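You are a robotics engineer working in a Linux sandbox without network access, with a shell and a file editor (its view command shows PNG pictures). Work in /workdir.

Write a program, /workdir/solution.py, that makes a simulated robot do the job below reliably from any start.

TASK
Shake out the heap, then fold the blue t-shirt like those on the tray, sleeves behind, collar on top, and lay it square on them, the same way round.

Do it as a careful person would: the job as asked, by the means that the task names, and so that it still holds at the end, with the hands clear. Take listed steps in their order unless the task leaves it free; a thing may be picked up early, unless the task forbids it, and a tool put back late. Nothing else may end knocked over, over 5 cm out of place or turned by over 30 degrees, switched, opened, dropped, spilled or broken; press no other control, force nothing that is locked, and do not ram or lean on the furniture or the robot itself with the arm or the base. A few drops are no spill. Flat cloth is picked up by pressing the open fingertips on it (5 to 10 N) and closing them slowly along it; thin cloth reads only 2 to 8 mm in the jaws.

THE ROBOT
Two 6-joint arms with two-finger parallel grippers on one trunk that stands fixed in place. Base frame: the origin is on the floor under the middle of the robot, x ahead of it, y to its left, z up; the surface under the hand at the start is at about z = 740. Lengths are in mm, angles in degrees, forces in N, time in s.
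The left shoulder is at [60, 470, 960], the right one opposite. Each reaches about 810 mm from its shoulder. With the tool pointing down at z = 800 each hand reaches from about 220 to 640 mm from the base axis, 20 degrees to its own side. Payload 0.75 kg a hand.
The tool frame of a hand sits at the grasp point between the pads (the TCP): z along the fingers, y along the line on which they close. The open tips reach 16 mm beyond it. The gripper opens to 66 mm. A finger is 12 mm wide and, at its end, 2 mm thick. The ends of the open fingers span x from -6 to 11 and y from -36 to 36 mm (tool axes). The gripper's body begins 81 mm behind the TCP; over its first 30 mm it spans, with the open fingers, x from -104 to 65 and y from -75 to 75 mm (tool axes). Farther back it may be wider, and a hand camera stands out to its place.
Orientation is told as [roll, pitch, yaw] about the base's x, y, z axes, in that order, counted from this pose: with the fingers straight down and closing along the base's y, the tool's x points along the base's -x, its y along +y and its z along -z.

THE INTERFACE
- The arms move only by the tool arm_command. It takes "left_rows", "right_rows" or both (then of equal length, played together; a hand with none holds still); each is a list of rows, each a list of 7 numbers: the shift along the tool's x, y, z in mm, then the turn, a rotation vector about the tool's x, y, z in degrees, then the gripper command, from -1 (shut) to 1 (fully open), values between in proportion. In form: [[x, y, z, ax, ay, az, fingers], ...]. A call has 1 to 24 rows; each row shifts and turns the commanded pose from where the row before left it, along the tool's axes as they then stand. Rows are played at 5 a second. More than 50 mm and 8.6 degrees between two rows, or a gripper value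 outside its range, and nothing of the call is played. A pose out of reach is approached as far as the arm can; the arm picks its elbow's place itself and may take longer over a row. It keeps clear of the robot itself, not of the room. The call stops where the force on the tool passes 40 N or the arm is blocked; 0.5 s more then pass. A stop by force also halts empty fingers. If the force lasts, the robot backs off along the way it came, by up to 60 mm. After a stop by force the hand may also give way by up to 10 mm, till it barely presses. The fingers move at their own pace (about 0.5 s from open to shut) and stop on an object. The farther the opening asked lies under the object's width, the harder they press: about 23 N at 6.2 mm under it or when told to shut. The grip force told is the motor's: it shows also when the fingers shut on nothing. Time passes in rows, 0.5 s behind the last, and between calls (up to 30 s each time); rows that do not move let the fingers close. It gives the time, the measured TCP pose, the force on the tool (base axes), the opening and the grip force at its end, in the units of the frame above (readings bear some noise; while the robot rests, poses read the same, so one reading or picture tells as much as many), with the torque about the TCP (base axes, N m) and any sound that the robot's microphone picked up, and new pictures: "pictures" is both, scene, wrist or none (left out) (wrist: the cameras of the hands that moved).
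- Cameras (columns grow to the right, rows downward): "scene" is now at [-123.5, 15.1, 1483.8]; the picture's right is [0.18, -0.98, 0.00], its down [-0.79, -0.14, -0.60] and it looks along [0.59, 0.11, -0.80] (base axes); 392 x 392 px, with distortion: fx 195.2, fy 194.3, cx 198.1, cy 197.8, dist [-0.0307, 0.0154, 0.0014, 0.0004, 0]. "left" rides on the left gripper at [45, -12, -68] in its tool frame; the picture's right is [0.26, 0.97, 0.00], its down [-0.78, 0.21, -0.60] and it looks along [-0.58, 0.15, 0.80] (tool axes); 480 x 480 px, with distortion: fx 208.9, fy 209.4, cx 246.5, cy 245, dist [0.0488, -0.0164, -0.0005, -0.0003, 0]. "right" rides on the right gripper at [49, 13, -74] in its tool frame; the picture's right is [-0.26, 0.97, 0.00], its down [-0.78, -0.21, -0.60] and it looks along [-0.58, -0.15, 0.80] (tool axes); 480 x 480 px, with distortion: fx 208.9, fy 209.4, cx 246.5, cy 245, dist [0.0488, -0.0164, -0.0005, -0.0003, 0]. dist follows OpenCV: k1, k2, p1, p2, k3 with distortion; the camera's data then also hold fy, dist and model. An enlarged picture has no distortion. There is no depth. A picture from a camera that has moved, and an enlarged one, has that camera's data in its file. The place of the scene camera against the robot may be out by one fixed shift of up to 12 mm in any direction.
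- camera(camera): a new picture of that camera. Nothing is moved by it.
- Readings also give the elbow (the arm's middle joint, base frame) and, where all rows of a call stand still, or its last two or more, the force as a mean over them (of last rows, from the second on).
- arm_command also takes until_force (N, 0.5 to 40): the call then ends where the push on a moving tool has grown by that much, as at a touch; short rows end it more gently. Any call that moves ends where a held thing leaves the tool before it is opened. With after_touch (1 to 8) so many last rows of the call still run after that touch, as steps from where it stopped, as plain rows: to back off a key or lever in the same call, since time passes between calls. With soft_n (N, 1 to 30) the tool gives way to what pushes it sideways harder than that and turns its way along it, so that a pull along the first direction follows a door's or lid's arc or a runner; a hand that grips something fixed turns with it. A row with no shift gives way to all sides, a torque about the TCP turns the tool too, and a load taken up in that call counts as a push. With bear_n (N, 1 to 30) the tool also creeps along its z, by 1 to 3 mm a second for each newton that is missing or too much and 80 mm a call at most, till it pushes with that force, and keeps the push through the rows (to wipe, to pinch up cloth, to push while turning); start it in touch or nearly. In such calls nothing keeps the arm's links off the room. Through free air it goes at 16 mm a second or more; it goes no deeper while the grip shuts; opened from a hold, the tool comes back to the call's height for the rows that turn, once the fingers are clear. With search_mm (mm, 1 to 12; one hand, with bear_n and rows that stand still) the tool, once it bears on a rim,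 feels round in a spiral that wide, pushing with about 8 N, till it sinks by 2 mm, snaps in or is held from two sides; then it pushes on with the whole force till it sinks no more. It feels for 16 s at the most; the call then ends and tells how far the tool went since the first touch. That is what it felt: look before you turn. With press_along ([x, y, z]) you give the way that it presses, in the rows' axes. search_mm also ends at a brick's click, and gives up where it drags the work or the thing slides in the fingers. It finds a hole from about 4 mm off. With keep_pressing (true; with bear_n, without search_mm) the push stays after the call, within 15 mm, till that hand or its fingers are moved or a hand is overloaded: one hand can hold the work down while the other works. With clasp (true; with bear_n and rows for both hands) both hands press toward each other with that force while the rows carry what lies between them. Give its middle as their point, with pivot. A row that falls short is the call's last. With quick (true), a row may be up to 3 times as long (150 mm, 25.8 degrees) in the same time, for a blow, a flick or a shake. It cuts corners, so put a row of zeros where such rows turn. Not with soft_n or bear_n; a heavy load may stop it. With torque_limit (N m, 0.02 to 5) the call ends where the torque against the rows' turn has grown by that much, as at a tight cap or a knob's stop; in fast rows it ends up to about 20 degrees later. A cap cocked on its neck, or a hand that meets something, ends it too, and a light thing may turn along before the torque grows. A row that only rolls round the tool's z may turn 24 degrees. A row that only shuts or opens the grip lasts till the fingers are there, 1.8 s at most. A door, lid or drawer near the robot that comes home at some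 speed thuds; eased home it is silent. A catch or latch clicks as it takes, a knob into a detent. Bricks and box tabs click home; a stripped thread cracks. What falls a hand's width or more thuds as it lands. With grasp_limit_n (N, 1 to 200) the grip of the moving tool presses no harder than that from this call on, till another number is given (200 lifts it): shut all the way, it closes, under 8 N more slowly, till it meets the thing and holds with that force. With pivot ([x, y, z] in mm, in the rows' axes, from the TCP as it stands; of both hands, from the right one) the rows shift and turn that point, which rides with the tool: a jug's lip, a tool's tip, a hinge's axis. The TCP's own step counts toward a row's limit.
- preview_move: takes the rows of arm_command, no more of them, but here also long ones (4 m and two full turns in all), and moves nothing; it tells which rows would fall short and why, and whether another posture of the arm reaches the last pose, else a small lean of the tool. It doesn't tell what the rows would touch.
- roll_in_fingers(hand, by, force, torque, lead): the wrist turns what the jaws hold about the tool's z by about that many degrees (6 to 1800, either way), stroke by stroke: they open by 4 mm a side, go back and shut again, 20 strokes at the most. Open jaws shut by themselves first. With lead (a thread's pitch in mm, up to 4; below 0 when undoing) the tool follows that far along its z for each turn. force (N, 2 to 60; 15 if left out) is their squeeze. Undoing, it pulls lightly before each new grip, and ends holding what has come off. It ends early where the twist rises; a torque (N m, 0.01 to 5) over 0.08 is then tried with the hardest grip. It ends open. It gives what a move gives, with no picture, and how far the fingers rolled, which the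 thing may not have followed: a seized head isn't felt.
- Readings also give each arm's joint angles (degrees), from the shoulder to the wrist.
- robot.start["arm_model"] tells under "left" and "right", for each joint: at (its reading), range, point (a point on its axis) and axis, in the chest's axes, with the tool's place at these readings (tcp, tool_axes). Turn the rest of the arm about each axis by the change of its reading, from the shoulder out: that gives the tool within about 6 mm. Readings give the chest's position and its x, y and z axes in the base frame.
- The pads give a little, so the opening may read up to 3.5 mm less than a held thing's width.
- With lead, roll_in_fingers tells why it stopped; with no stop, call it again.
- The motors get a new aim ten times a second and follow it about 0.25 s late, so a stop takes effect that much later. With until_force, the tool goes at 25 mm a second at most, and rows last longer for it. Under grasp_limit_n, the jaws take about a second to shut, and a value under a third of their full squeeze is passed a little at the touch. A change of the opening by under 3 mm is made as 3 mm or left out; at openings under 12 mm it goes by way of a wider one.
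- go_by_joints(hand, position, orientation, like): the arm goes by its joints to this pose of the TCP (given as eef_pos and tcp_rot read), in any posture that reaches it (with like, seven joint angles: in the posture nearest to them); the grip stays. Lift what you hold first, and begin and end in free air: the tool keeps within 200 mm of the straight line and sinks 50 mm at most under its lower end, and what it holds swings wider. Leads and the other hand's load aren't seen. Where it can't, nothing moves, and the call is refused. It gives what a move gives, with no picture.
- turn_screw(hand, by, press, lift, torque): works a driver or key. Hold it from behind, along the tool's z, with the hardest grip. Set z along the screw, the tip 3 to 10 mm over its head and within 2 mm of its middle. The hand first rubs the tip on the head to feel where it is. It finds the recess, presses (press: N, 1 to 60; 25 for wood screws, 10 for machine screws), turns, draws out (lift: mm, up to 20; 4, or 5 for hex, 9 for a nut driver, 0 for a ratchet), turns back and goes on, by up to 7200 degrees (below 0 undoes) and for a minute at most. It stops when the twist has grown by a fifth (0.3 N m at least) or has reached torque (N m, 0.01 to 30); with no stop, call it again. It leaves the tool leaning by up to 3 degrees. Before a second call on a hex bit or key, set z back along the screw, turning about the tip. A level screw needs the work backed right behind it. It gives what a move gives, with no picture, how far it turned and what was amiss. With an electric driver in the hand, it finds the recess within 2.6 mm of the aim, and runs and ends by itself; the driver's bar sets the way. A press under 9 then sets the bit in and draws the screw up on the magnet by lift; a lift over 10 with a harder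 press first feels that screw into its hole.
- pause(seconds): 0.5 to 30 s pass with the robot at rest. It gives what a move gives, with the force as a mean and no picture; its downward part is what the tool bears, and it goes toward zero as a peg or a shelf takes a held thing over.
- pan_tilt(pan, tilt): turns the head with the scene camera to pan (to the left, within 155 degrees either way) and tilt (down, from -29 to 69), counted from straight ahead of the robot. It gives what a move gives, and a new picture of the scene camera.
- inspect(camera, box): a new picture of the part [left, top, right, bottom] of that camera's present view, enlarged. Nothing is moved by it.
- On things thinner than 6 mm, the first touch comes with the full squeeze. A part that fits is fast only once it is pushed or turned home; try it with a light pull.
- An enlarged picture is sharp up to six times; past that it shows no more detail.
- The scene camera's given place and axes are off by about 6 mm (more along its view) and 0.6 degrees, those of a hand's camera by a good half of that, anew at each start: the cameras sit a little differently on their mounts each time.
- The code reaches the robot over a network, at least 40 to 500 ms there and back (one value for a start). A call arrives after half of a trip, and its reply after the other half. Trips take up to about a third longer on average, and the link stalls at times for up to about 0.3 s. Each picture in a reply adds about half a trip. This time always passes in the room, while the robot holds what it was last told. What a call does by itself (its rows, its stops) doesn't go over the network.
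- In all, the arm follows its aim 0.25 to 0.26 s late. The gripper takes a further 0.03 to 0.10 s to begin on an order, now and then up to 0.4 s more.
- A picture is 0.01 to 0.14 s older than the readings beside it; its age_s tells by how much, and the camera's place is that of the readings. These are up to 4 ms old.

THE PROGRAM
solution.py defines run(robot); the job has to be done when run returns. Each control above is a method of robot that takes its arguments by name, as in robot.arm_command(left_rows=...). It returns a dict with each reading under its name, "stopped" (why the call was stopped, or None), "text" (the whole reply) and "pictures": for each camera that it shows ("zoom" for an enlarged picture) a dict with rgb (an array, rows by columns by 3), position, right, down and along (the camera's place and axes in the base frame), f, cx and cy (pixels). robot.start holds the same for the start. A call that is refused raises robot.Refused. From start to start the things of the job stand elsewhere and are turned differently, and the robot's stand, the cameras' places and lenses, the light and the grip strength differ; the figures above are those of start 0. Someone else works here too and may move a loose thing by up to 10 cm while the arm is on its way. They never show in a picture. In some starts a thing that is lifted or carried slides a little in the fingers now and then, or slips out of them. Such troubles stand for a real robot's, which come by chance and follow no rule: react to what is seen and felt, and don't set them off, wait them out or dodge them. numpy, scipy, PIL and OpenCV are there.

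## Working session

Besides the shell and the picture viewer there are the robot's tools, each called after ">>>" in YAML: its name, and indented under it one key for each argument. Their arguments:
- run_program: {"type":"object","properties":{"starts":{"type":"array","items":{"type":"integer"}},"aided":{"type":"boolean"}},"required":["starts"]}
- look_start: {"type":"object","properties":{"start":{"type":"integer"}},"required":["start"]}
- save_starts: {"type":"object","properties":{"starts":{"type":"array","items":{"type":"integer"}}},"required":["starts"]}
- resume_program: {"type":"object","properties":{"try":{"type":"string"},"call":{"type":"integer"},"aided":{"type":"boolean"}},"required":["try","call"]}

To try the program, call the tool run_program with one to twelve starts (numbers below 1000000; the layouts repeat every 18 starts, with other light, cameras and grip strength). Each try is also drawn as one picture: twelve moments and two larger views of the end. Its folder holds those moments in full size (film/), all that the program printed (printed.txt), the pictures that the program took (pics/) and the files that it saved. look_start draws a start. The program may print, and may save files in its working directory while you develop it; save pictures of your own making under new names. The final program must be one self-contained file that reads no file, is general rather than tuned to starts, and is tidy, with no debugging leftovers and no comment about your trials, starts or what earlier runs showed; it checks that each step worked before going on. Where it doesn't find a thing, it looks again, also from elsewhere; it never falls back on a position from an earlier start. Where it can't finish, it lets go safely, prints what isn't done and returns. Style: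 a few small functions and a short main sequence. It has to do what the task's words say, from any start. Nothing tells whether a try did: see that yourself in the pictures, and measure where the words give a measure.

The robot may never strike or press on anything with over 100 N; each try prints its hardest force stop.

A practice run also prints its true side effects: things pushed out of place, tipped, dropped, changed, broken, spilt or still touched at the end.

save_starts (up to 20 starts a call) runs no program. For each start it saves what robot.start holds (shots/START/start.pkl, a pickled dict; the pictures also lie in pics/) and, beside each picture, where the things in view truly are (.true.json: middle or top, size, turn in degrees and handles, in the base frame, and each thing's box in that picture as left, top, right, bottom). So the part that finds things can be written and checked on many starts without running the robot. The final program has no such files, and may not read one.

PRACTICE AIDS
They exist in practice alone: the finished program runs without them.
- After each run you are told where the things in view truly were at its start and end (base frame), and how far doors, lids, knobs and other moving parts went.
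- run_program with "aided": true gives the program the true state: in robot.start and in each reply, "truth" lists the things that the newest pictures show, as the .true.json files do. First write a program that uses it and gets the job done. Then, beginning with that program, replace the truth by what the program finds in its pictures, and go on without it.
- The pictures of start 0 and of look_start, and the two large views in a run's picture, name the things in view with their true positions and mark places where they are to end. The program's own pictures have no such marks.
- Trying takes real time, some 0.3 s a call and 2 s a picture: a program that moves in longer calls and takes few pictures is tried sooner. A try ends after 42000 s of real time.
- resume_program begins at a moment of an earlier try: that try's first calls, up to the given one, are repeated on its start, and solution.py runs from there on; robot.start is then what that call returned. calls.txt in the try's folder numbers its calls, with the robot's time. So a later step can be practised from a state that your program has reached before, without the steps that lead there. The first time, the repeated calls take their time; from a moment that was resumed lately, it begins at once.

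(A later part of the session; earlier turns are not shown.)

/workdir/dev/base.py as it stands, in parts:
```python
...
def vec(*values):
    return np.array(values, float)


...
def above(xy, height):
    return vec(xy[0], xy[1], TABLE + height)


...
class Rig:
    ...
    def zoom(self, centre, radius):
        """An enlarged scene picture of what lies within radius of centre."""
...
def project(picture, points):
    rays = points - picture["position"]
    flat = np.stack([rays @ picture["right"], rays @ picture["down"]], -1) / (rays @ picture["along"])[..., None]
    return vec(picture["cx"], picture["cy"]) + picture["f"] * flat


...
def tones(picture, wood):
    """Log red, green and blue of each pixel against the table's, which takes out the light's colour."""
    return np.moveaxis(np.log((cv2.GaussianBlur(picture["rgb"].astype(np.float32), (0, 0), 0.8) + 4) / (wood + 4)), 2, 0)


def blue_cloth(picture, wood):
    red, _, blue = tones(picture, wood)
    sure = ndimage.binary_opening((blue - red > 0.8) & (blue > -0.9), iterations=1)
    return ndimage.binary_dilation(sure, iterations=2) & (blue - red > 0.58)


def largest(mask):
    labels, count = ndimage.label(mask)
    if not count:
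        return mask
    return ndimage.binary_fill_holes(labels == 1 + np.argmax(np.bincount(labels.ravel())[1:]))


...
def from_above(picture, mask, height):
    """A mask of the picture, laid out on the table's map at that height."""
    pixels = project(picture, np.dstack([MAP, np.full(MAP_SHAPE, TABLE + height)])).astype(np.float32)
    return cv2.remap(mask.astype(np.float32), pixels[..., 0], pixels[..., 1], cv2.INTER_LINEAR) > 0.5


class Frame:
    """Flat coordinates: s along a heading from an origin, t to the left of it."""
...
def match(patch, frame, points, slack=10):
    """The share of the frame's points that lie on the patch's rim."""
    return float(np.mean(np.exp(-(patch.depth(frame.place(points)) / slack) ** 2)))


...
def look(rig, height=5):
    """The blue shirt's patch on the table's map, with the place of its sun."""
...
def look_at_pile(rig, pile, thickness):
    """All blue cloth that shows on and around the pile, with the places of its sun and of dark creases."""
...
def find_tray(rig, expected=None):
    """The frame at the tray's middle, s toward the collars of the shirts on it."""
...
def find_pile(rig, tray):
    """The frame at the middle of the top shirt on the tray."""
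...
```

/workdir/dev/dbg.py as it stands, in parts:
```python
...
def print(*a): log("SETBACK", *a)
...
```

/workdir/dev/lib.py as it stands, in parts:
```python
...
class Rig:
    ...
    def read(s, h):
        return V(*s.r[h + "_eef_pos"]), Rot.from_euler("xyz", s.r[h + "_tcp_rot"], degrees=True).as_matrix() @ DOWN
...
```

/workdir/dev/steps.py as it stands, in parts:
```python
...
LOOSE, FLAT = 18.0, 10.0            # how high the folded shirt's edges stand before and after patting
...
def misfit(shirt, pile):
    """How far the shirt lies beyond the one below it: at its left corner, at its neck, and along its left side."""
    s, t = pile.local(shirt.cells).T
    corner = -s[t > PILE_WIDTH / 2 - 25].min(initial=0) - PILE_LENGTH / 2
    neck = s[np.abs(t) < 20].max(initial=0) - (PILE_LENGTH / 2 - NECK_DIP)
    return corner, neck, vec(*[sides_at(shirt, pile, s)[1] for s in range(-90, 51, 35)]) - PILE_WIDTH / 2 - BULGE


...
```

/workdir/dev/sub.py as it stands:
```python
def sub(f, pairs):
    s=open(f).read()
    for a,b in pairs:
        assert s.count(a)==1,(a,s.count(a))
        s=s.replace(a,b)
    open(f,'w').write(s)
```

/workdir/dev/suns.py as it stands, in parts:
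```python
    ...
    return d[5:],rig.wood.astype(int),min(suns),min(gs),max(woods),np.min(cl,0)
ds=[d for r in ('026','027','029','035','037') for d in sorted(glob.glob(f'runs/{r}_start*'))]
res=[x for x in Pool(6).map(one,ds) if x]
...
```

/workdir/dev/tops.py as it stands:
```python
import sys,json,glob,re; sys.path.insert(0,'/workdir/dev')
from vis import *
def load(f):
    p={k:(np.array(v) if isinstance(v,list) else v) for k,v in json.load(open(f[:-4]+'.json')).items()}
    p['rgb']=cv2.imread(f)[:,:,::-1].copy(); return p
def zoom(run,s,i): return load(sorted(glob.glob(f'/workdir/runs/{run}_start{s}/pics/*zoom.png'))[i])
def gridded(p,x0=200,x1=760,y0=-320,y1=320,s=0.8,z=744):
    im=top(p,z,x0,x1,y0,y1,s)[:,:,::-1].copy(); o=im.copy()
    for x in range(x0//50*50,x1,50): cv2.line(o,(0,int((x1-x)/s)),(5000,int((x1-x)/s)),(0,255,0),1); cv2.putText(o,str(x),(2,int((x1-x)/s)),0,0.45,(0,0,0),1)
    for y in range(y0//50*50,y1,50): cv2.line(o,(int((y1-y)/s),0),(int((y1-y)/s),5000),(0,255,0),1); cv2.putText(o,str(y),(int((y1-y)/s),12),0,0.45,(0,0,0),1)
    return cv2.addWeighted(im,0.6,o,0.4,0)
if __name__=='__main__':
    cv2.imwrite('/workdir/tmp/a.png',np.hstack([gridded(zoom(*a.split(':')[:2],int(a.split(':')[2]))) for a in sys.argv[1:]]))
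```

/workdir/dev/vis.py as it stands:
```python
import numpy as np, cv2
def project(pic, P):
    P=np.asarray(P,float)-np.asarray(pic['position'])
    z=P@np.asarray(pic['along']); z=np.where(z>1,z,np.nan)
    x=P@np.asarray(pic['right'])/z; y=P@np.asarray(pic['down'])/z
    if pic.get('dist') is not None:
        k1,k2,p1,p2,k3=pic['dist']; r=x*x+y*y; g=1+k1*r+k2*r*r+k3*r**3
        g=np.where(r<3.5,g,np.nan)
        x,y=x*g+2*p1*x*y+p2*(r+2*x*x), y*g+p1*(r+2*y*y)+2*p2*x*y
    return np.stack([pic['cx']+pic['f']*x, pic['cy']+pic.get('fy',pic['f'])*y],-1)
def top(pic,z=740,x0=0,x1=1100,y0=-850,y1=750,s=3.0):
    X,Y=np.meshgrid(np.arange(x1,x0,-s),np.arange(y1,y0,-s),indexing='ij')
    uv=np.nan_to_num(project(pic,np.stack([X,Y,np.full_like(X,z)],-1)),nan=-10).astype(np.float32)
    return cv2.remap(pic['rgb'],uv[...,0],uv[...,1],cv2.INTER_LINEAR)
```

>>> save_starts:
  starts: [240,241,242,243,244,245,246,247,248,249,250,251,252,253,254,255,256,257,258,259]

```text
shots/240: start.pkl, pics/000_scene.true.json, pics/000_right.true.json, pics/000_left.true.json
shots/241: start.pkl, pics/000_scene.true.json, pics/000_right.true.json, pics/000_left.true.json
shots/242: start.pkl, pics/000_scene.true.json, pics/000_right.true.json, pics/000_left.true.json
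shots/243: start.pkl, pics/000_scene.true.json, pics/000_right.true.json, pics/000_left.true.json
shots/244: start.pkl, pics/000_scene.true.json, pics/000_right.true.json, pics/000_left.true.json
shots/245: start.pkl, pics/000_scene.true.json, pics/000_right.true.json, pics/000_left.true.json
shots/246: start.pkl, pics/000_scene.true.json, pics/000_right.true.json, pics/000_left.true.json
shots/247: start.pkl, pics/000_scene.true.json, pics/000_right.true.json, pics/000_left.true.json
shots/248: start.pkl, pics/000_scene.true.json, pics/000_right.true.json, pics/000_left.true.json
shots/249: start.pkl, pics/000_scene.true.json, pics/000_right.true.json, pics/000_left.true.json
shots/250: start.pkl, pics/000_scene.true.json, pics/000_right.true.json, pics/000_left.true.json
shots/251: start.pkl, pics/000_scene.true.json, pics/000_right.true.json, pics/000_left.true.json
shots/252: start.pkl, pics/000_scene.true.json, pics/000_right.true.json, pics/000_left.true.json
shots/253: start.pkl, pics/000_scene.true.json, pics/000_right.true.json, pics/000_left.true.json
shots/254: start.pkl, pics/000_scene.true.json, pics/000_right.true.json, pics/000_left.true.json
shots/255: start.pkl, pics/000_scene.true.json, pics/000_right.true.json, pics/000_left.true.json
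shots/256: start.pkl, pics/000_scene.true.json, pics/000_right.true.json, pics/000_left.true.json
shots/257: start.pkl, pics/000_scene.true.json, pics/000_right.true.json, pics/000_left.true.json
shots/258: start.pkl, pics/000_scene.true.json, pics/000_right.true.json, pics/000_left.true.json
shots/259: start.pkl, pics/000_scene.true.json, pics/000_right.true.json, pics/000_left.true.json
```

>>> save_starts:
  starts: [260,261,262,263,264,265,266,267,268,269,270,271,272,273,274,275,276,277,278,279]

```text
shots/260: start.pkl, pics/000_scene.true.json, pics/000_right.true.json, pics/000_left.true.json
shots/261: start.pkl, pics/000_scene.true.json, pics/000_right.true.json, pics/000_left.true.json
shots/262: start.pkl, pics/000_scene.true.json, pics/000_right.true.json, pics/000_left.true.json
shots/263: start.pkl, pics/000_scene.true.json, pics/000_right.true.json, pics/000_left.true.json
shots/264: start.pkl, pics/000_scene.true.json, pics/000_right.true.json, pics/000_left.true.json
shots/265: start.pkl, pics/000_scene.true.json, pics/000_right.true.json, pics/000_left.true.json
shots/266: start.pkl, pics/000_scene.true.json, pics/000_right.true.json, pics/000_left.true.json
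shots/267: start.pkl, pics/000_scene.true.json, pics/000_right.true.json, pics/000_left.true.json
shots/268: start.pkl, pics/000_scene.true.json, pics/000_right.true.json, pics/000_left.true.json
shots/269: start.pkl, pics/000_scene.true.json, pics/000_right.true.json, pics/000_left.true.json
shots/270: start.pkl, pics/000_scene.true.json, pics/000_right.true.json, pics/000_left.true.json
shots/271: start.pkl, pics/000_scene.true.json, pics/000_right.true.json, pics/000_left.true.json
shots/272: start.pkl, pics/000_scene.true.json, pics/000_right.true.json, pics/000_left.true.json
shots/273: start.pkl, pics/000_scene.true.json, pics/000_right.true.json, pics/000_left.true.json
shots/274: start.pkl, pics/000_scene.true.json, pics/000_right.true.json, pics/000_left.true.json
shots/275: start.pkl, pics/000_scene.true.json, pics/000_right.true.json, pics/000_left.true.json
shots/276: start.pkl, pics/000_scene.true.json, pics/000_right.true.json, pics/000_left.true.json
shots/277: start.pkl, pics/000_scene.true.json, pics/000_right.true.json, pics/000_left.true.json
shots/278: start.pkl, pics/000_scene.true.json, pics/000_right.true.json, pics/000_left.true.json
shots/279: start.pkl, pics/000_scene.true.json, pics/000_right.true.json, pics/000_left.true.json
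```

>>> save_starts:
  starts: [280,281,282,283,284,285,286,287,288,289,290,291,292,293,294,295,296,297,298,299]

```text
shots/280: start.pkl, pics/000_scene.true.json, pics/000_right.true.json, pics/000_left.true.json
shots/281: start.pkl, pics/000_scene.true.json, pics/000_right.true.json, pics/000_left.true.json
shots/282: start.pkl, pics/000_scene.true.json, pics/000_right.true.json, pics/000_left.true.json
shots/283: start.pkl, pics/000_scene.true.json, pics/000_right.true.json, pics/000_left.true.json
shots/284: start.pkl, pics/000_scene.true.json, pics/000_right.true.json, pics/000_left.true.json
shots/285: start.pkl, pics/000_scene.true.json, pics/000_right.true.json, pics/000_left.true.json
shots/286: start.pkl, pics/000_scene.true.json, pics/000_right.true.json, pics/000_left.true.json
shots/287: start.pkl, pics/000_scene.true.json, pics/000_right.true.json, pics/000_left.true.json
shots/288: start.pkl, pics/000_scene.true.json, pics/000_right.true.json, pics/000_left.true.json
shots/289: start.pkl, pics/000_scene.true.json, pics/000_right.true.json, pics/000_left.true.json
shots/290: start.pkl, pics/000_scene.true.json, pics/000_right.true.json, pics/000_left.true.json
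shots/291: start.pkl, pics/000_scene.true.json, pics/000_right.true.json, pics/000_left.true.json
shots/292: start.pkl, pics/000_scene.true.json, pics/000_right.true.json, pics/000_left.true.json
shots/293: start.pkl, pics/000_scene.true.json, pics/000_right.true.json, pics/000_left.true.json
shots/294: start.pkl, pics/000_scene.true.json, pics/000_right.true.json, pics/000_left.true.json
shots/295: start.pkl, pics/000_scene.true.json, pics/000_right.true.json, pics/000_left.true.json
shots/296: start.pkl, pics/000_scene.true.json, pics/000_right.true.json, pics/000_left.true.json
shots/297: start.pkl, pics/000_scene.true.json, pics/000_right.true.json, pics/000_left.true.json
shots/298: start.pkl, pics/000_scene.true.json, pics/000_right.true.json, pics/000_left.true.json
shots/299: start.pkl, pics/000_scene.true.json, pics/000_right.true.json, pics/000_left.true.json
```

```bash
cd /workdir && cat > dev/lights.py <<'EOF'
import sys,glob; sys.path.insert(0,'/workdir/dev')
from base import *
from tops import load
out=[]
for d in sorted(glob.glob('shots/*')):
    head=load(d+'/pics/000_scene.png')
    spots=np.array([above(xy,0) for xy in itertools.product(range(300,700,20),range(-250,350,20))]); c,r=np.clip(np.round(project(head,spots)),0,391).astype(int).T; col=head['rgb'][r,c]
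    wood=np.median(col[(col[:,0]>=1.15*col[:,2])&(col[:,0]>90)],0)
    r,g,b=tones(head,wood); m=ndimage.binary_erosion(largest((b-r>0.7)&(b>-0.5)),iterations=2)
    w=[]
    for h in ('right',):
        im=load(d+f'/pics/000_{h}.png')['rgb'].reshape(-1,3).astype(float); w=np.median(im[(im[:,0]>=1.15*im[:,2])&(im[:,0]>90)],0)
    gray=head['rgb'].astype(np.float32).mean(2); noise=np.median(np.abs(gray-cv2.blur(gray,(3,3))))
    out.append((d[6:],wood,np.median((b-r)[m]) if m.any() else np.nan,np.median(head['rgb'][m],0) if m.any() else 0,w,noise))
def show(t,key,n=5):
    print(t)
    for x in sorted(out,key=key)[:n]: print('  ',x[0],x[1].astype(int),'cloth %.2f'%x[2],np.int32(x[3]),'wrist',x[4].astype(int),'noise %.1f'%x[5])
show('bright',lambda x:-x[1].max()); show('dark',lambda x:x[1].max(),3); show('cloth low',lambda x:np.nan_to_num(x[2],nan=9)); show('warm',lambda x:x[1][2]/x[1][0],3); show('cold',lambda x:-x[1][2]/x[1][0],3); show('wrist bright',lambda x:-x[4].max(),3); show('wrist dark',lambda x:x[4].max(),3); show('noise',lambda x:-x[5],3)
EOF
python3 dev/lights.py
```

```text
bright
   283 [253 211 146] cloth 1.07 [ 93 135 167] wrist [159 139 102] noise 0.6
   218 [222 188 139] cloth 0.98 [ 90 126 153] wrist [169 146 105] noise 1.0
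   259 [221 183 132] cloth 1.02 [ 85 121 148] wrist [229 203 149] noise 1.4
   202 [219 185 138] cloth 0.99 [101 143 177] wrist [185 160 121] noise 0.6
   258 [216 176 131] cloth 1.00 [ 90 125 157] wrist [208 171 124] noise 1.4
dark
   17 [131 117  95] cloth 1.03 [ 61  93 129] wrist [166 146 114] noise 1.3
   298 [137 116  85] cloth 1.05 [ 56  82 107] wrist [175 147 107] noise 0.8
   224 [139 117  88] cloth 1.08 [ 60  87 117] wrist [158 132  99] noise 0.9
cloth low
   297 [213 171 118] cloth 0.71 [71 78 81] wrist [137 118  86] noise 0.9
   285 [206 171 130] cloth 0.95 [ 74 103 129] wrist [192 161 119] noise 1.2
   235 [202 169 133] cloth 0.95 [ 91 129 163] wrist [163 132  96] noise 1.3
   264 [186 163 134] cloth 0.96 [ 79 118 159] wrist [183 157 125] noise 1.3
   294 [191 164 127] cloth 0.96 [ 72 105 135] wrist [203 173 129] noise 1.1
warm
   271 [216 150  96] cloth 1.00 [ 87 101 110] wrist [182 151 104] noise 0.7
   238 [182 136  88] cloth 1.08 [64 82 95] wrist [190 148 101] noise 1.3
   214 [160 133  87] cloth 1.10 [ 64  94 112] wrist [188 149 103] noise 0.9
cold
   247 [162 158 129] cloth 1.03 [ 85 140 192] wrist [157 133  97] noise 1.2
   14 [166 165 131] cloth 1.04 [ 73 125 172] wrist [167 144 103] noise 1.3
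   223 [178 159 133] cloth 1.02 [ 90 138 192] wrist [141 120  92] noise 0.8
wrist bright
   288 [157 139 109] cloth 0.96 [ 66 100 129] wrist [253 203 147] noise 1.3
   15 [179 159 129] cloth 0.98 [ 71 109 146] wrist [230 196 148] noise 1.3
   259 [221 183 132] cloth 1.02 [ 85 121 148] wrist [229 203 149] noise 1.4
wrist dark
   275 [189 158 117] cloth 0.99 [ 82 116 142] wrist [133 114  85] noise 0.8
   282 [174 152 112] cloth 1.03 [ 77 114 145] wrist [135 111  77] noise 0.7
   297 [213 171 118] cloth 0.71 [71 78 81] wrist [137 118  86] noise 0.9
noise
   206 [150 133  99] cloth 1.04 [ 58  89 114] wrist [155 134  99] noise 1.7
   216 [157 137 102] cloth 1.03 [ 67 102 134] wrist [176 147 103] noise 1.7
   278 [174 148 111] cloth 1.06 [ 69 101 132] wrist [175 151 109] noise 1.7
```

```bash
cd /workdir && rm -f tmp/a.png && python3 - <<'EOF'
import cv2,numpy as np
f=[(283,'scene'),(297,'scene'),(271,'scene'),(247,'scene'),(17,'scene'),(238,'scene'),(288,'right'),(282,'right')]
ims=[cv2.resize(cv2.imread(f'shots/{s}/pics/000_{c}.png'),(392,392)) for s,c in f]
for im,(s,c) in zip(ims,f): cv2.putText(im,str(s),(4,16),0,0.6,(0,255,255),2)
cv2.imwrite('tmp/a.png',np.vstack([np.hstack(ims[:4]),np.hstack(ims[4:])]))
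EOF
```

```text
(no output)
```

View /workdir/tmp/a.png

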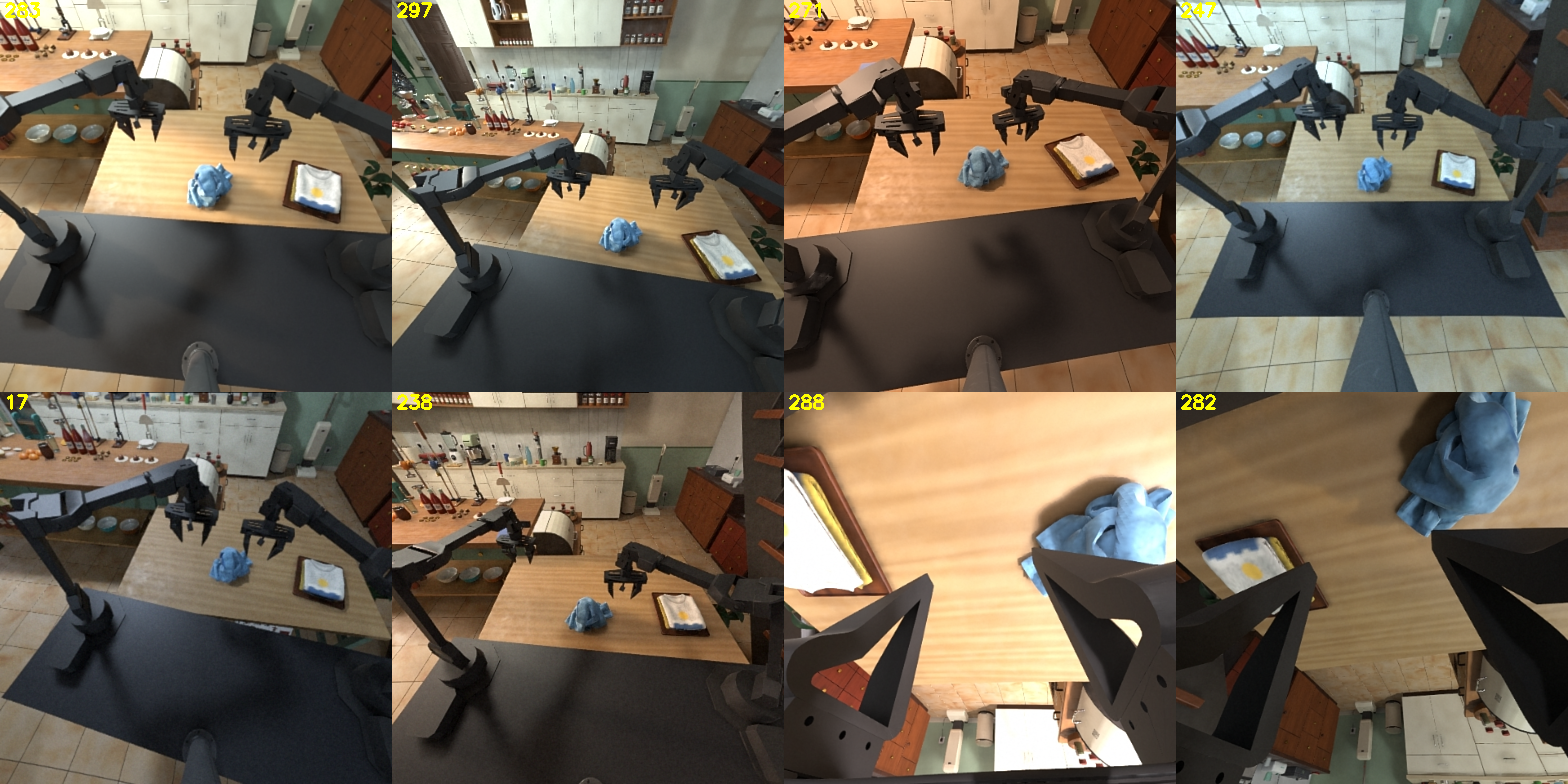

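```bash
cd /workdir && cat > dev/expo.py <<'EOF'
import sys,glob; sys.path.insert(0,'/workdir/dev')
from base import *
from tops import load
def wood(head):
    spots=np.array([above(xy,0) for xy in itertools.product(range(300,700,20),range(-250,350,20))]); c,r=np.clip(np.round(project(head,spots)),0,391).astype(int).T; col=head['rgb'][r,c]
    return np.median(col[(col[:,0]>=1.15*col[:,2])&(col[:,0]>90)],0),np.median(col[col[:,0]>=0.9*col[:,2]],0), np.degrees(np.arcsin(-head['along'][2]))
for d in sorted(glob.glob('runs/037_*'))+sorted(glob.glob('runs/029_start5*')):
    a,b=load(d+'/pics/000_scene.png'),load(d+'/pics/001_scene.png')
    wa,wb=wood(a),wood(b); print(d[5:],wa[0],'%.0f'%wa[2],'mean %.0f'%a['rgb'].mean(),'|',wb[0],wb[1],'mean %.0f'%b['rgb'].mean())
for s in (283,271,238,247):
    print(s,wood(load(f'shots/{s}/pics/000_scene.png')))
EOF
python3 dev/expo.py
```

```text
037_start66 [187. 163. 136.] 49 mean 100 | [190.5 166.  141. ] [189. 166. 140.] mean 92
037_start67 [223. 193. 148.] 62 mean 117 | [223. 193. 148.] [222. 193. 148.] mean 111
037_start68 [160. 136. 100.] 44 mean 87 | [164. 140. 102.] [162. 138.  99.] mean 83
037_start69 [212.  180.5 139. ] 52 mean 111 | [212. 181. 140.] [211.  180.  138.5] mean 110
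037_start70 [178. 150. 112.] 55 mean 99 | [180. 151. 112.] [177. 149. 110.] mean 89
037_start71 [164. 145. 115.] 55 mean 89 | [168. 148. 119.] [166. 146. 115.] mean 79
037_start72 [193. 157. 113.] 52 mean 93 | [195. 159. 117.] [193. 156. 114.] mean 91
037_start73 [231. 187. 137.] 52 mean 104 | [230. 186. 136.] [228. 185. 135.] mean 107
037_start74 [205. 179. 140.] 48 mean 95 | [204. 178. 139.] [203. 177. 138.] mean 95
037_start75 [190. 159. 115.] 49 mean 120 | [204.5 172.  126. ] [201. 169. 124.] mean 104
037_start76 [161. 142. 103.] 52 mean 94 | [164. 145. 107.] [160.  142.  102.5] mean 82
037_start77 [163. 138. 105.] 44 mean 97 | [171. 145. 110.] [170.  144.5 110. ] mean 88
029_start51 [223. 198. 160.] 42 mean 133 | [234. 207. 169.] [233. 206. 167.] mean 123
029_start52 [166. 132.  96.] 45 mean 92 | [170.5 135.   99. ] [168. 133.  97.] mean 85
029_start53 [168. 143. 108.] 50 mean 90 | [173. 148. 113.] [172. 147. 112.] mean 85
283 (array([253., 211., 146.]), array([252., 209., 145.]), np.float64(57.994800138696974))
271 (array([216., 150.,  96.]), array([213. , 148. ,  93.5]), np.float64(59.350283576004344))
238 (array([182., 136.,  88.]), array([180., 134.,  87.]), np.float64(46.37741756198201))
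247 (array([162. , 158. , 129.5]), array([163., 159., 131.]), np.float64(62.22691927474203))
```

```bash
cd /workdir && cat dev/t_rim.py; echo ------; cat dev/rimz.py; echo ------; cat dev/dbg.py; echo -----; cat dev/go.sh; cat dev/e20.py; cat dev/limit.py; echo ----; cat dev/t_tray3.py; grep -i rim runs/036_start16/log.txt | head
```

```text
import sys; sys.path.insert(0,'/workdir/dev')
from base import *
from tops import load
import re,glob
def edge(picture, rim, ahead):
    across = np.arange(-55, 56)
    points = rim.origin + across[:, None, None] * rim.axes[0] + np.arange(0, 40, 1) [:, None]* ahead
    pixels = project(picture, np.dstack([points, np.full(points.shape[:2], TABLE+3)])).astype(np.float32)
    colours=cv2.remap(picture["rgb"], pixels, None, cv2.INTER_LINEAR, borderMode=cv2.BORDER_REPLICATE)
    red = ndimage.uniform_filter1d(np.log(colours.mean(1) + 4) @ (1, -1.5, 0.5),3)
    red-=np.median(red[-15:])
    ok=red > 0.1
    return (across[ok].max() if ok.any() else -55), red, colours
rows=[]
for d in sorted(glob.glob('runs/%s*'%sys.argv[1])):
    L=open(d+'/log.txt').read(); fs=sorted(glob.glob(d+'/pics/*zoom.png'),key=lambda f:(len(f),f)); out=[]
    for k,(i,T) in enumerate(re.findall(r'zoom(\d+) g .*\| tray (.*)\n',L)[:14]):
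        T=eval(T); p=load(fs[int(i)]); f=Frame(*T[0][0][:2],T[0][1]+90); spot=vec(0,111) if f.local(p['position'][:2])[1]>120 else vec(133,0)
        rim=Frame(*f.place(spot),f.angle+heading(spot)); e,red,c=edge(p,rim,-toward(f.angle+90-heading(spot)))
        out.append(f"{'L' if spot[1] else 'P' if f.angle<-50 else 'H'}{e+spot.max():.0f}")
        if k<4:
            im=np.zeros((100,333,3),np.uint8); im[:30]=cv2.resize(c.transpose(1,0,2)[:,:,::-1].copy(),(333,30)); cv2.line(im,(0,75),(333,75),(90,90,90)); cv2.line(im,(177,0),(177,100),(90,90,90)); cv2.polylines(im,[np.c_[np.arange(111)*3,75-red*100].astype(np.int32)],False,(0,255,0)); cv2.putText(im,d[14:]+out[-1],(240,50),0,0.45,(0,255,255)); rows.append(im)
    if out: print(d[9:],*out)
while len(rows)%5: rows.append(rows[0]*0)
cv2.imwrite('tmp/a.png',np.vstack([np.hstack(rows[i:i+5]) for i in range(0,len(rows),5)]))
------
import sys,re,glob
for run in sys.argv[1:]:
  for d in sorted(glob.glob(f'runs/{run}_start*'),key=lambda d:(len(d),d)):
    L=open(d+'/log.txt').read().split('\n'); out=[]; e=[]; st=0
    for l in L:
        if l.startswith('  find_rim'): e.append(float(l.split()[-1]))
        elif l.startswith('  .') and 'bear' in l and e:
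            m=re.findall(r'\[(.*?)\]',l); z=float(m[0].split(',')[2]); roll=float(m[1].split(',')[0]); yaw=float(m[1].split(',')[2])
            kind='S' if roll<-10 else ('P' if yaw<35 else 'H')
            out.append(kind+''.join(f'{x:+.0f}' for x in e[-2:])+f':z{z-755:.0f}'); e=[]; st=1
        elif l.startswith('  .') and st: out[-1]+=',o%.0f'%float(l.split('o=')[-1]); st=0
        elif l.startswith('SETBACK'): out.append('!'+l[-12:].replace(' ','_')); st=0
        elif l.startswith('RELIEF'): out.append('|')
    print(d[5:],' '.join(out))
------

import pickle, time, sys
def log(*a):
    with open("log.txt", "a") as f: f.write(" ".join(map(str, a)) + "\n")
class Spy:
    def __init__(s, robot): globals()['SPY'] = s; s.r = robot; s.start = robot.start; s.Refused = robot.Refused; s.truth = {}; s.n = 0; s.z = 0; s.t = 0; s.keep(robot.start)
    def keep(s, r):
        for t in r.get("truth") or []: s.truth[t["name"]] = t
    def __getattr__(s, name):
        def call(**kw):
            r = getattr(s.r, name)(**kw); s.n += 1; s.keep(r); s.t = r.get("time_s", s.t)
            if name == "inspect":
                t = s.truth.get("blue t-shirt")
                who = sys._getframe(2).f_code.co_name; o = [(x["centre"], x["yaw"]) for x in (s.truth.get("linen tray"), s.truth.get("folded white t-shirt")) if x]
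                log(f"#{s.n} t={s.t} zoom{s.z} {who}", *(["own", np.round(t["own_corners"]).astype(int).tolist(), "neck", t["neck"], "open", t["lies_open"], "top", t["top_z"], "| corners", np.round(t["corners"]).astype(int).tolist(), "| tray", o] if t else [])); s.z += 1
            if name == "arm_command":
                if r["stopped"] or "out of reach" in r["text"]: log(f"#{s.n} !!", r["stopped"], [l for l in r["text"].split("\n") if "out of reach" in l])
                log(f"  .{s.n} t={s.t}", "bear" if "bear_n" in kw else "", *[f"{h[0]} {r[h+'_eef_pos']} {r[h+'_tcp_rot']} F{r[h+'_wrist_force']} J{[round(j) for j in r[h+'_joint angles'][4:]] if h+'_joint angles' in r else ''} o={r[h+'_opening']}" for h in HANDS if h + "_rows" in kw])
            return r
        return call
def save(rig, tray=None): log("STATE", repr(dict(home=tray and tray.home.pose.tolist(), shift=rig.camera_shift.tolist(), bias={h: rig.bias[h].tolist() for h in HANDS}, wood=rig.wood.tolist())))
def restore(robot, st):
    rig = Rig(robot); rig.head = robot.camera(camera="scene")["pictures"]["scene"]
    rig.camera_shift = vec(*st["shift"]); rig.wood = vec(*st["wood"]); rig.bias = {h: vec(*st["bias"][h]) for h in HANDS}
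    rig.aim = {h: (vec(320, 480 * SIDE[h], 1050), tool(0)) for h in HANDS}
    return rig
LAYOUTS = [[459.0, 52.0], [443.0, -81.0], [443.0, -104.0], [464.0, 125.0], [392.0, 70.0], [372.0, 30.0], [496.0, 59.0], [368.0, 77.0], [412.0, 107.0], [386.0, -59.0], [455.0, 83.0], [424.0, -12.0], [325.0, -31.0], [383.0, 5.0], [406.0, 88.0], [492.0, 83.0], [446.0, 97.0], [518.0, 25.0]]
def layout(rig): return int(np.argmin(np.linalg.norm(np.array(LAYOUTS) - rig.robot.truth["blue t-shirt"]["centre"][:2], axis=1)))
def brief(v):
    if isinstance(v, Frame): return "F" + str(np.round(v.pose).astype(int).tolist())
    if isinstance(v, Patch): return f"patch {v.area} sun {None if getattr(v, 'sun', None) is None else v.sun.round()}"
    if isinstance(v, dict): return str({k: np.round(np.hstack(x)).tolist() for k, x in v.items()})
    if isinstance(v, tuple): return str(np.round(np.hstack(v)).astype(int).tolist()).replace(' ', '')
    if isinstance(v, np.number): return str(round(float(v), 1))
    if isinstance(v, np.ndarray): return str(v.round(1).tolist())
    return str(v) if isinstance(v, (bool, np.bool_, int, float, str, type(None), tuple, dict, list)) else "."
def trace():
    def wrap_(name, f, before):
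        def g(*a, **k):
            if before: log("STEP", name, "after", SPY.n, *[brief(x) for x in a])
            r = f(*a, **k)
            if name == "find_hem": log("  hem", brief(r), [round(match(a[0], r, P), 2) for P in (HEM, SIDES)], round(collar_at(a[0], r)), brief(a[0]))
            elif name == "find_half_fold": log("  fold", brief(r), round(match(a[0], r, HEM), 2), round(collar_at(a[0], r)), np.round(sides_at(a[0], r, 14)), r.local(a[0].sun).round(), a[0].area)
            elif not before: log("  " + name, brief(r))
            return r
        return g
    G = globals()
    for n in ("lay_by_corners", "lay_by_hem", "fold_in_half", "fold_onto_pile", "lift_by_side", "lay_on_pile", "turn_over", "take_off", "pat_flat"):
        if n in G: G[n] = wrap_(n, G[n], True)
    for n in ("find_hem", "find_half_fold", "find_tray", "sight", "find_pile", "misfit", "creased_area", "find_rim", "lies_square"):
        if n in G: G[n] = wrap_(n, G[n], False)

def print(*a): log("SETBACK", *a)
_run, _locate = run, Tray.locate
def _loc(self):
    r = _locate(self)
    if "TRAY" not in globals(): globals()["TRAY"] = self; save(self.rig, self)
    return r
Tray.locate = _loc
def run(robot):
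    t0 = time.time(); trace(); _run(Spy(robot))
    if "TRAY" in globals() and TRAY.rig.head: TRAY.rig.zoom(above(TRAY.frame.origin, 55), 200)
    log("real", time.time() - t0)
-----
#!/bin/bash
cd /workdir; cat dev/base.py dev/steps.py dev/dbg.py "$@" > solution.py; python3 -c "import solution"; date
def run(robot):
    rig = Rig(Spy(robot)); trace(); calibrate(rig); tray = Tray(rig); tray.locate()
    for _ in range(2):
        log("RELIEF", RELIEF)
        try: tray.fetch(); tray.put_back()
        except Setback as e: log("SETBACK", e)

_next, T0 = next_step, time.time()
def next_step(rig, tray, history):
    if time.time() - T0 > 9000: look(rig); log("GIVEUP time"); return True
    return _next(rig, tray, history)
----
import re,glob,sys,time; sys.path.insert(0,'/workdir/dev')
from base import *
from tops import load
from multiprocessing import Pool
class R: pass
def one(d):
    T=open(d+'/log.txt').read(); L=T.split('\n'); st=eval(re.search("STATE (.*)",T).group(1)); fs=sorted(glob.glob(d+'/pics/*zoom.png'),key=lambda f:(len(f),f)); out=[]; first=True; t0=time.process_time()
    for i,l in enumerate(L):
        if not l.startswith('  find_tray F'): continue
        tr=[x for x in eval(L[i-1].split('| tray')[1]) if x[0][2]<750]
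        z=int(re.search(r'zoom(\d+)',L[i-1]).group(1)); p=load(fs[z]); p['position']=p['position']-st['shift']; rig=R(); rig.wood=np.array(st['wood']); rig.zoom=lambda *a:p
        old=vec(*eval(l.split('F')[1])); true=vec(*tr[0][0][:2],tr[0][1]+90)
        try: new=find_tray(rig,None if first else Frame(*old+np.random.uniform(-1,1,3)*(30,30,10))).pose
        except Unseen: new=old+999
        first=False; out.append([z,*(old-true),*(new-true)])
    o=np.array(out); dev=lambda c:np.linalg.norm(c[:,:2]-np.median(c[:,:2],0),axis=1)
    return '%s n%d old%.0f new%.0f@%d ang%.0f d%s %.1fs'%(d[5:].replace('_start',':'),len(o),dev(o[:,1:4]).max(),dev(o[:,4:]).max(),o[dev(o[:,4:]).argmax(),0],np.abs(o[:,6]).max(),np.median(o[:,4:6]-o[:,1:3],0).round().astype(int).tolist(),(time.process_time()-t0)/len(o))
if __name__=='__main__':
    ds=sum([sorted(glob.glob(f'runs/{r}_s*')) for r in sys.argv[1].split(',')],[])
    print(*Pool(4).map(one,ds),sep='\n')
  find_rim 2.0
  find_rim 2.0
  find_rim 3.0
  find_rim 1.0
  find_rim 2.0
  find_rim 2.0
  find_rim 4.0
  find_rim 1.0
```

```bash
cd /workdir && python3 - <<'EOF'
import sys; sys.path.insert(0,'dev')
from sub import sub
sub('dev/base.py',[('''    red, _, blue = tones(picture, wood)
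    sun = largest(ndimage.binary_opening(region & from_above(picture, (blue - red < -0.35) & (red > -0.2), height), iterations=2))''',
'''    _, green, blue = tones(picture, wood)
    yellow = from_above(picture, (green - blue > 0.22) & (green > -0.35), height)
    sun = largest(ndimage.binary_opening(region & yellow, iterations=2))''')])
EOF
cat > dev/relight.py <<'EOF'
import re,glob,sys,time; sys.path.insert(0,'/workdir/dev')
exec(open('/workdir/dev/base.py').read()+open('/workdir/dev/steps.py').read())
from tops import load
from multiprocessing import Pool
import collections
class R: pass
T={'orig':None,'bright':(272,228,162),'dark':(120,105,82),'warm':(245,170,105),'coldbr':(215,212,172)}
def woodof(head):
    spots=np.array([above(xy,0) for xy in itertools.product(range(300,700,20),range(-250,350,20))]); c,r=np.clip(np.round(project(head,spots)),0,391).astype(int).T; col=head['rgb'][r,c]
    return np.median(col[col[:,0]>=0.9*col[:,2]],0)
def lit(p,g): return dict(p,rgb=np.clip(p['rgb']*g,0,255).astype(np.uint8))
def one(d):
    txt=open(d+'/log.txt').read(); L=txt.split('\n'); st=eval(re.search("STATE (.*)",txt).group(1)); key=lambda f:(len(f),f)
    fs=sorted(glob.glob(d+'/pics/*zoom.png'),key=key); head=load(sorted(glob.glob(d+'/pics/*scene.png'),key=key)[-1]); w0=woodof(head)
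    res=collections.defaultdict(list); tray=pile=None; cnt=collections.Counter()
    for i,l in enumerate(L):
        m=re.match(r'#\d+ t=\S+ zoom(\d+) (\w+)',l)
        if not m: continue
        p=load(fs[int(m.group(1))]); who=m.group(2)
        if p['position'][2]<1300: continue
        p['position']=p['position']-st['shift']
        if who=='look':
            def f(rig):
                s=look(rig); return vec(np.sqrt(s.area),*s.centre,*((0,0) if s.sun is None else s.sun))
        elif who=='find_tray' and L[i+1].startswith('  find_tray F'):
            new=Frame(*eval(L[i+1].split('F')[1])); exp=tray and new; tray=new
            def f(rig): return find_tray(rig,exp).pose
        elif who=='find_pile':
            pile=Frame(*eval(L[i+1].split('F')[1]))
            def f(rig): return find_pile(rig,tray).pose
        elif who=='look_at_pile' and L[i+1].startswith('  misfit'):
            def f(rig):
                s=look_at_pile(rig,pile,LOOSE); return np.hstack([*misfit(s,pile),(0,0) if s.sun is None else s.sun])
        else: continue
        cnt[who]+=1
        if who=='find_tray' and cnt[who]%3!=1: continue
        out={}
        for name,t in T.items():
            g=1 if t is None else np.array(t)/w0
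            rig=R(); rig.wood=woodof(lit(head,g)); q=lit(p,g); rig.zoom=lambda *a:q
            try: out[name]=f(rig)
            except Setback: out[name]=9999
            if t: res[who,name].append((float(np.abs(out[name]-out['orig']).max()),d[-2:]+':'+m.group(1)))
    return dict(res)
if __name__=='__main__':
    ds=sum([sorted(glob.glob(f'runs/{r}_s*')) for r in sys.argv[1].split(',')],[]); A=collections.defaultdict(list)
    for r in Pool(6).map(one,ds):
        for k,v in r.items(): A[k]+=v
    for k,v in sorted(A.items()): v.sort(reverse=True); print(k,len(v),'median %.1f'%v[len(v)//2][0],' '.join('%.0f@%s'%x for x in v[:6]))
EOF
time python3 dev/relight.py 035
```

```text
('find_pile', 'bright') 12 median 0.5 2@65:24 1@59:18 1@55:18 1@63:19 1@64:25 1@60:48
('find_pile', 'coldbr') 12 median 0.4 1@65:24 1@57:18 1@55:18 0@54:17 0@61:18 0@63:19
('find_pile', 'dark') 12 median 0.3 3@63:19 1@57:18 1@65:24 1@55:18 0@61:18 0@54:17
('find_pile', 'warm') 12 median 0.4 1@65:24 1@58:37 1@57:18 0@56:20 0@61:18 0@62:19
('find_tray', 'bright') 119 median 2.3 10@65:35 9@60:51 9@65:29 9@60:3 8@64:17 8@60:75
('find_tray', 'coldbr') 119 median 0.6 7@64:37 5@55:3 4@55:29 4@60:14 4@56:14 4@55:17
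('find_tray', 'dark') 119 median 0.4 7@64:14 6@64:34 6@64:42 6@60:83 4@56:3 3@55:29
('find_tray', 'warm') 119 median 0.4 7@64:37 6@60:83 4@60:51 4@56:14 4@55:17 4@58:65
('look', 'bright') 61 median 1.8 11@64:26 11@64:8 8@65:4 7@65:2 7@64:2 5@63:20
('look', 'coldbr') 61 median 0.7 11@64:8 11@64:26 5@64:2 5@54:8 5@54:18 5@58:2
('look', 'dark') 61 median 0.2 1@58:2 0@65:8 0@65:2 0@63:2 0@61:2 0@59:8
('look', 'warm') 61 median 0.2 4@65:2 2@65:4 1@65:8 1@65:25 1@58:2 1@64:8
('look_at_pile', 'bright') 40 median 3.6 13@57:20 12@57:22 12@54:23 12@60:54 11@57:24 9@65:28
('look_at_pile', 'coldbr') 40 median 2.5 13@57:20 12@57:22 12@54:23 11@57:24 9@65:28 8@60:54
('look_at_pile', 'dark') 40 median 0.3 2@62:27 1@57:22 1@65:26 1@65:32 1@64:29 1@63:25
('look_at_pile', 'warm') 40 median 0.6 7@65:28 3@65:32 2@62:27 2@65:30 1@62:21 1@57:22
real	1m5.183s
user	1m49.306s
sys	0m15.829s
```

```bash
cd /workdir && cat > dev/relv.py <<'EOF'
import sys; A=sys.argv[1:]; sys.path.insert(0,'/workdir/dev')
from relight import *
ims=[]
for a in A:
    s,z,name=a.split(':'); d=f'runs/035_start{s}'; key=lambda f:(len(f),f)
    fs=sorted(glob.glob(d+'/pics/*zoom.png'),key=key); head=load(sorted(glob.glob(d+'/pics/*scene.png'),key=key)[-1]); g=1 if name=='orig' else np.array(T[name])/woodof(head)
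    p=lit(load(fs[int(z)]),g); w=woodof(lit(head,g)); im=p['rgb'][:,:,::-1].copy(); m=blue_cloth(p,w)
    im[m^ndimage.binary_erosion(m)]=(0,0,255); r,gg,b=tones(p,w)
    ims.append(np.vstack([im,cv2.applyColorMap(np.uint8(np.clip((b-r-0.3)/0.8,0,1)*255),cv2.COLORMAP_JET)]))
cv2.imwrite('tmp/a.png',np.hstack(ims))
EOF
rm -f tmp/a.png; python3 dev/relv.py 64:26:bright 57:20:bright 65:28:warm 65:28:orig
```

```text
(no output)
```

View /workdir/tmp/a.png

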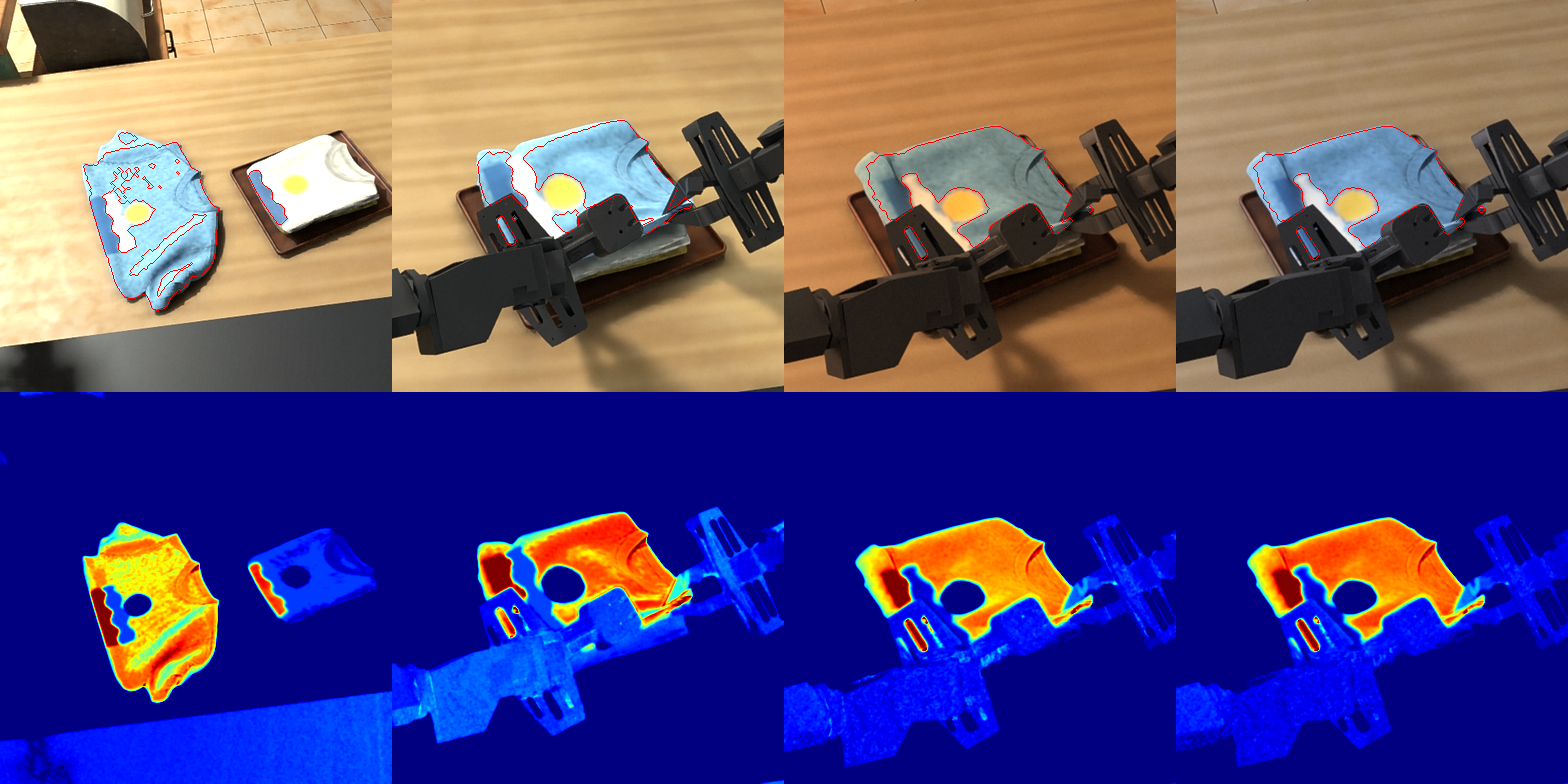

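```bash
cd /workdir && python3 - <<'EOF'
import sys; sys.path.insert(0,'dev')
from sub import sub
sub('dev/base.py',[('''    return ndimage.binary_dilation(sure, iterations=2) & (blue - red > 0.58)''',
'''    with_sheen = ndimage.binary_dilation(sure, iterations=12, mask=(blue - red > 0.66) & (blue > 0.15))
    return ndimage.binary_dilation(with_sheen, iterations=2) & (blue - red > 0.58)''')])
EOF
cat > dev/bdiff.py <<'EOF'
import sys; sys.path.insert(0,'/workdir/dev')
from relight import *
def old(picture, wood):
    red, _, blue = tones(picture, wood)
    sure = ndimage.binary_opening((blue - red > 0.8) & (blue > -0.9), iterations=1)
    return ndimage.binary_dilation(sure, iterations=2) & (blue - red > 0.58)
def one(d):
    key=lambda f:(len(f),f); w=woodof(load(sorted(glob.glob(d+'/pics/*scene.png'),key=key)[-1])); out=[]
    for f in sorted(glob.glob(d+'/pics/*zoom.png'),key=key)[2:]:
        p=load(f)
        if p['position'][2]<1300: continue
        out.append((int((blue_cloth(p,w)&~old(p,w)).sum()),f,tuple(w)))
    return max(out)
if __name__=='__main__':
    ds=[d for r in ('026','027','029','035','037') for d in sorted(glob.glob(f'runs/{r}_start*'))]
    res=sorted(Pool(6).map(one,ds),reverse=True); print([r[0] for r in res]); ims=[]
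    for n,f,w in res[:8]:
        p=load(f); w=np.array(w); im=p['rgb'][:,:,::-1].copy(); im[blue_cloth(p,w)&~old(p,w)]=(0,0,255); cv2.putText(im,f[5:17],(4,16),0,0.6,(0,255,255),2); ims.append(im)
    cv2.imwrite('tmp/a.png',np.vstack([np.hstack(ims[:4]),np.hstack(ims[4:])]))
EOF
rm -f tmp/a.png; python3 dev/bdiff.py; python3 dev/relight.py 035 | grep look
```

```text
[1019, 645, 471, 352, 339, 333, 327, 302, 297, 291, 291, 282, 279, 279, 276, 265, 260, 260, 258, 257, 255, 255, 249, 243, 241, 241, 237, 235, 234, 231, 229, 229, 226, 223, 223, 222, 220, 219, 214, 213, 206, 205, 202, 200, 197, 192, 180, 180, 174, 174, 173, 172, 172, 172, 170, 165, 156, 131, 85, 30]
('look', 'bright') 61 median 1.2 4@65:2 4@64:2 3@64:8 3@64:26 3@59:2 2@58:2
('look', 'coldbr') 61 median 0.2 3@64:2 2@58:2 2@64:8 2@64:26 1@54:18 1@62:2
('look', 'dark') 61 median 0.2 1@58:2 0@63:2 0@61:2 0@64:8 0@59:8 0@64:2
('look', 'warm') 61 median 0.2 1@58:2 1@65:2 1@65:25 1@65:8 1@64:8 1@65:6
('look_at_pile', 'bright') 40 median 1.5 5@65:26 3@60:54 2@54:19 2@65:28 2@62:27 2@57:22
('look_at_pile', 'coldbr') 40 median 1.2 3@65:26 2@54:19 2@57:20 2@57:22 2@62:27 2@54:25
('look_at_pile', 'dark') 40 median 0.2 2@62:27 1@64:29 1@63:25 1@63:21 1@58:41 1@58:39
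('look_at_pile', 'warm') 40 median 0.5 2@62:27 1@62:21 1@65:28 1@65:30 1@64:29 1@63:25
```

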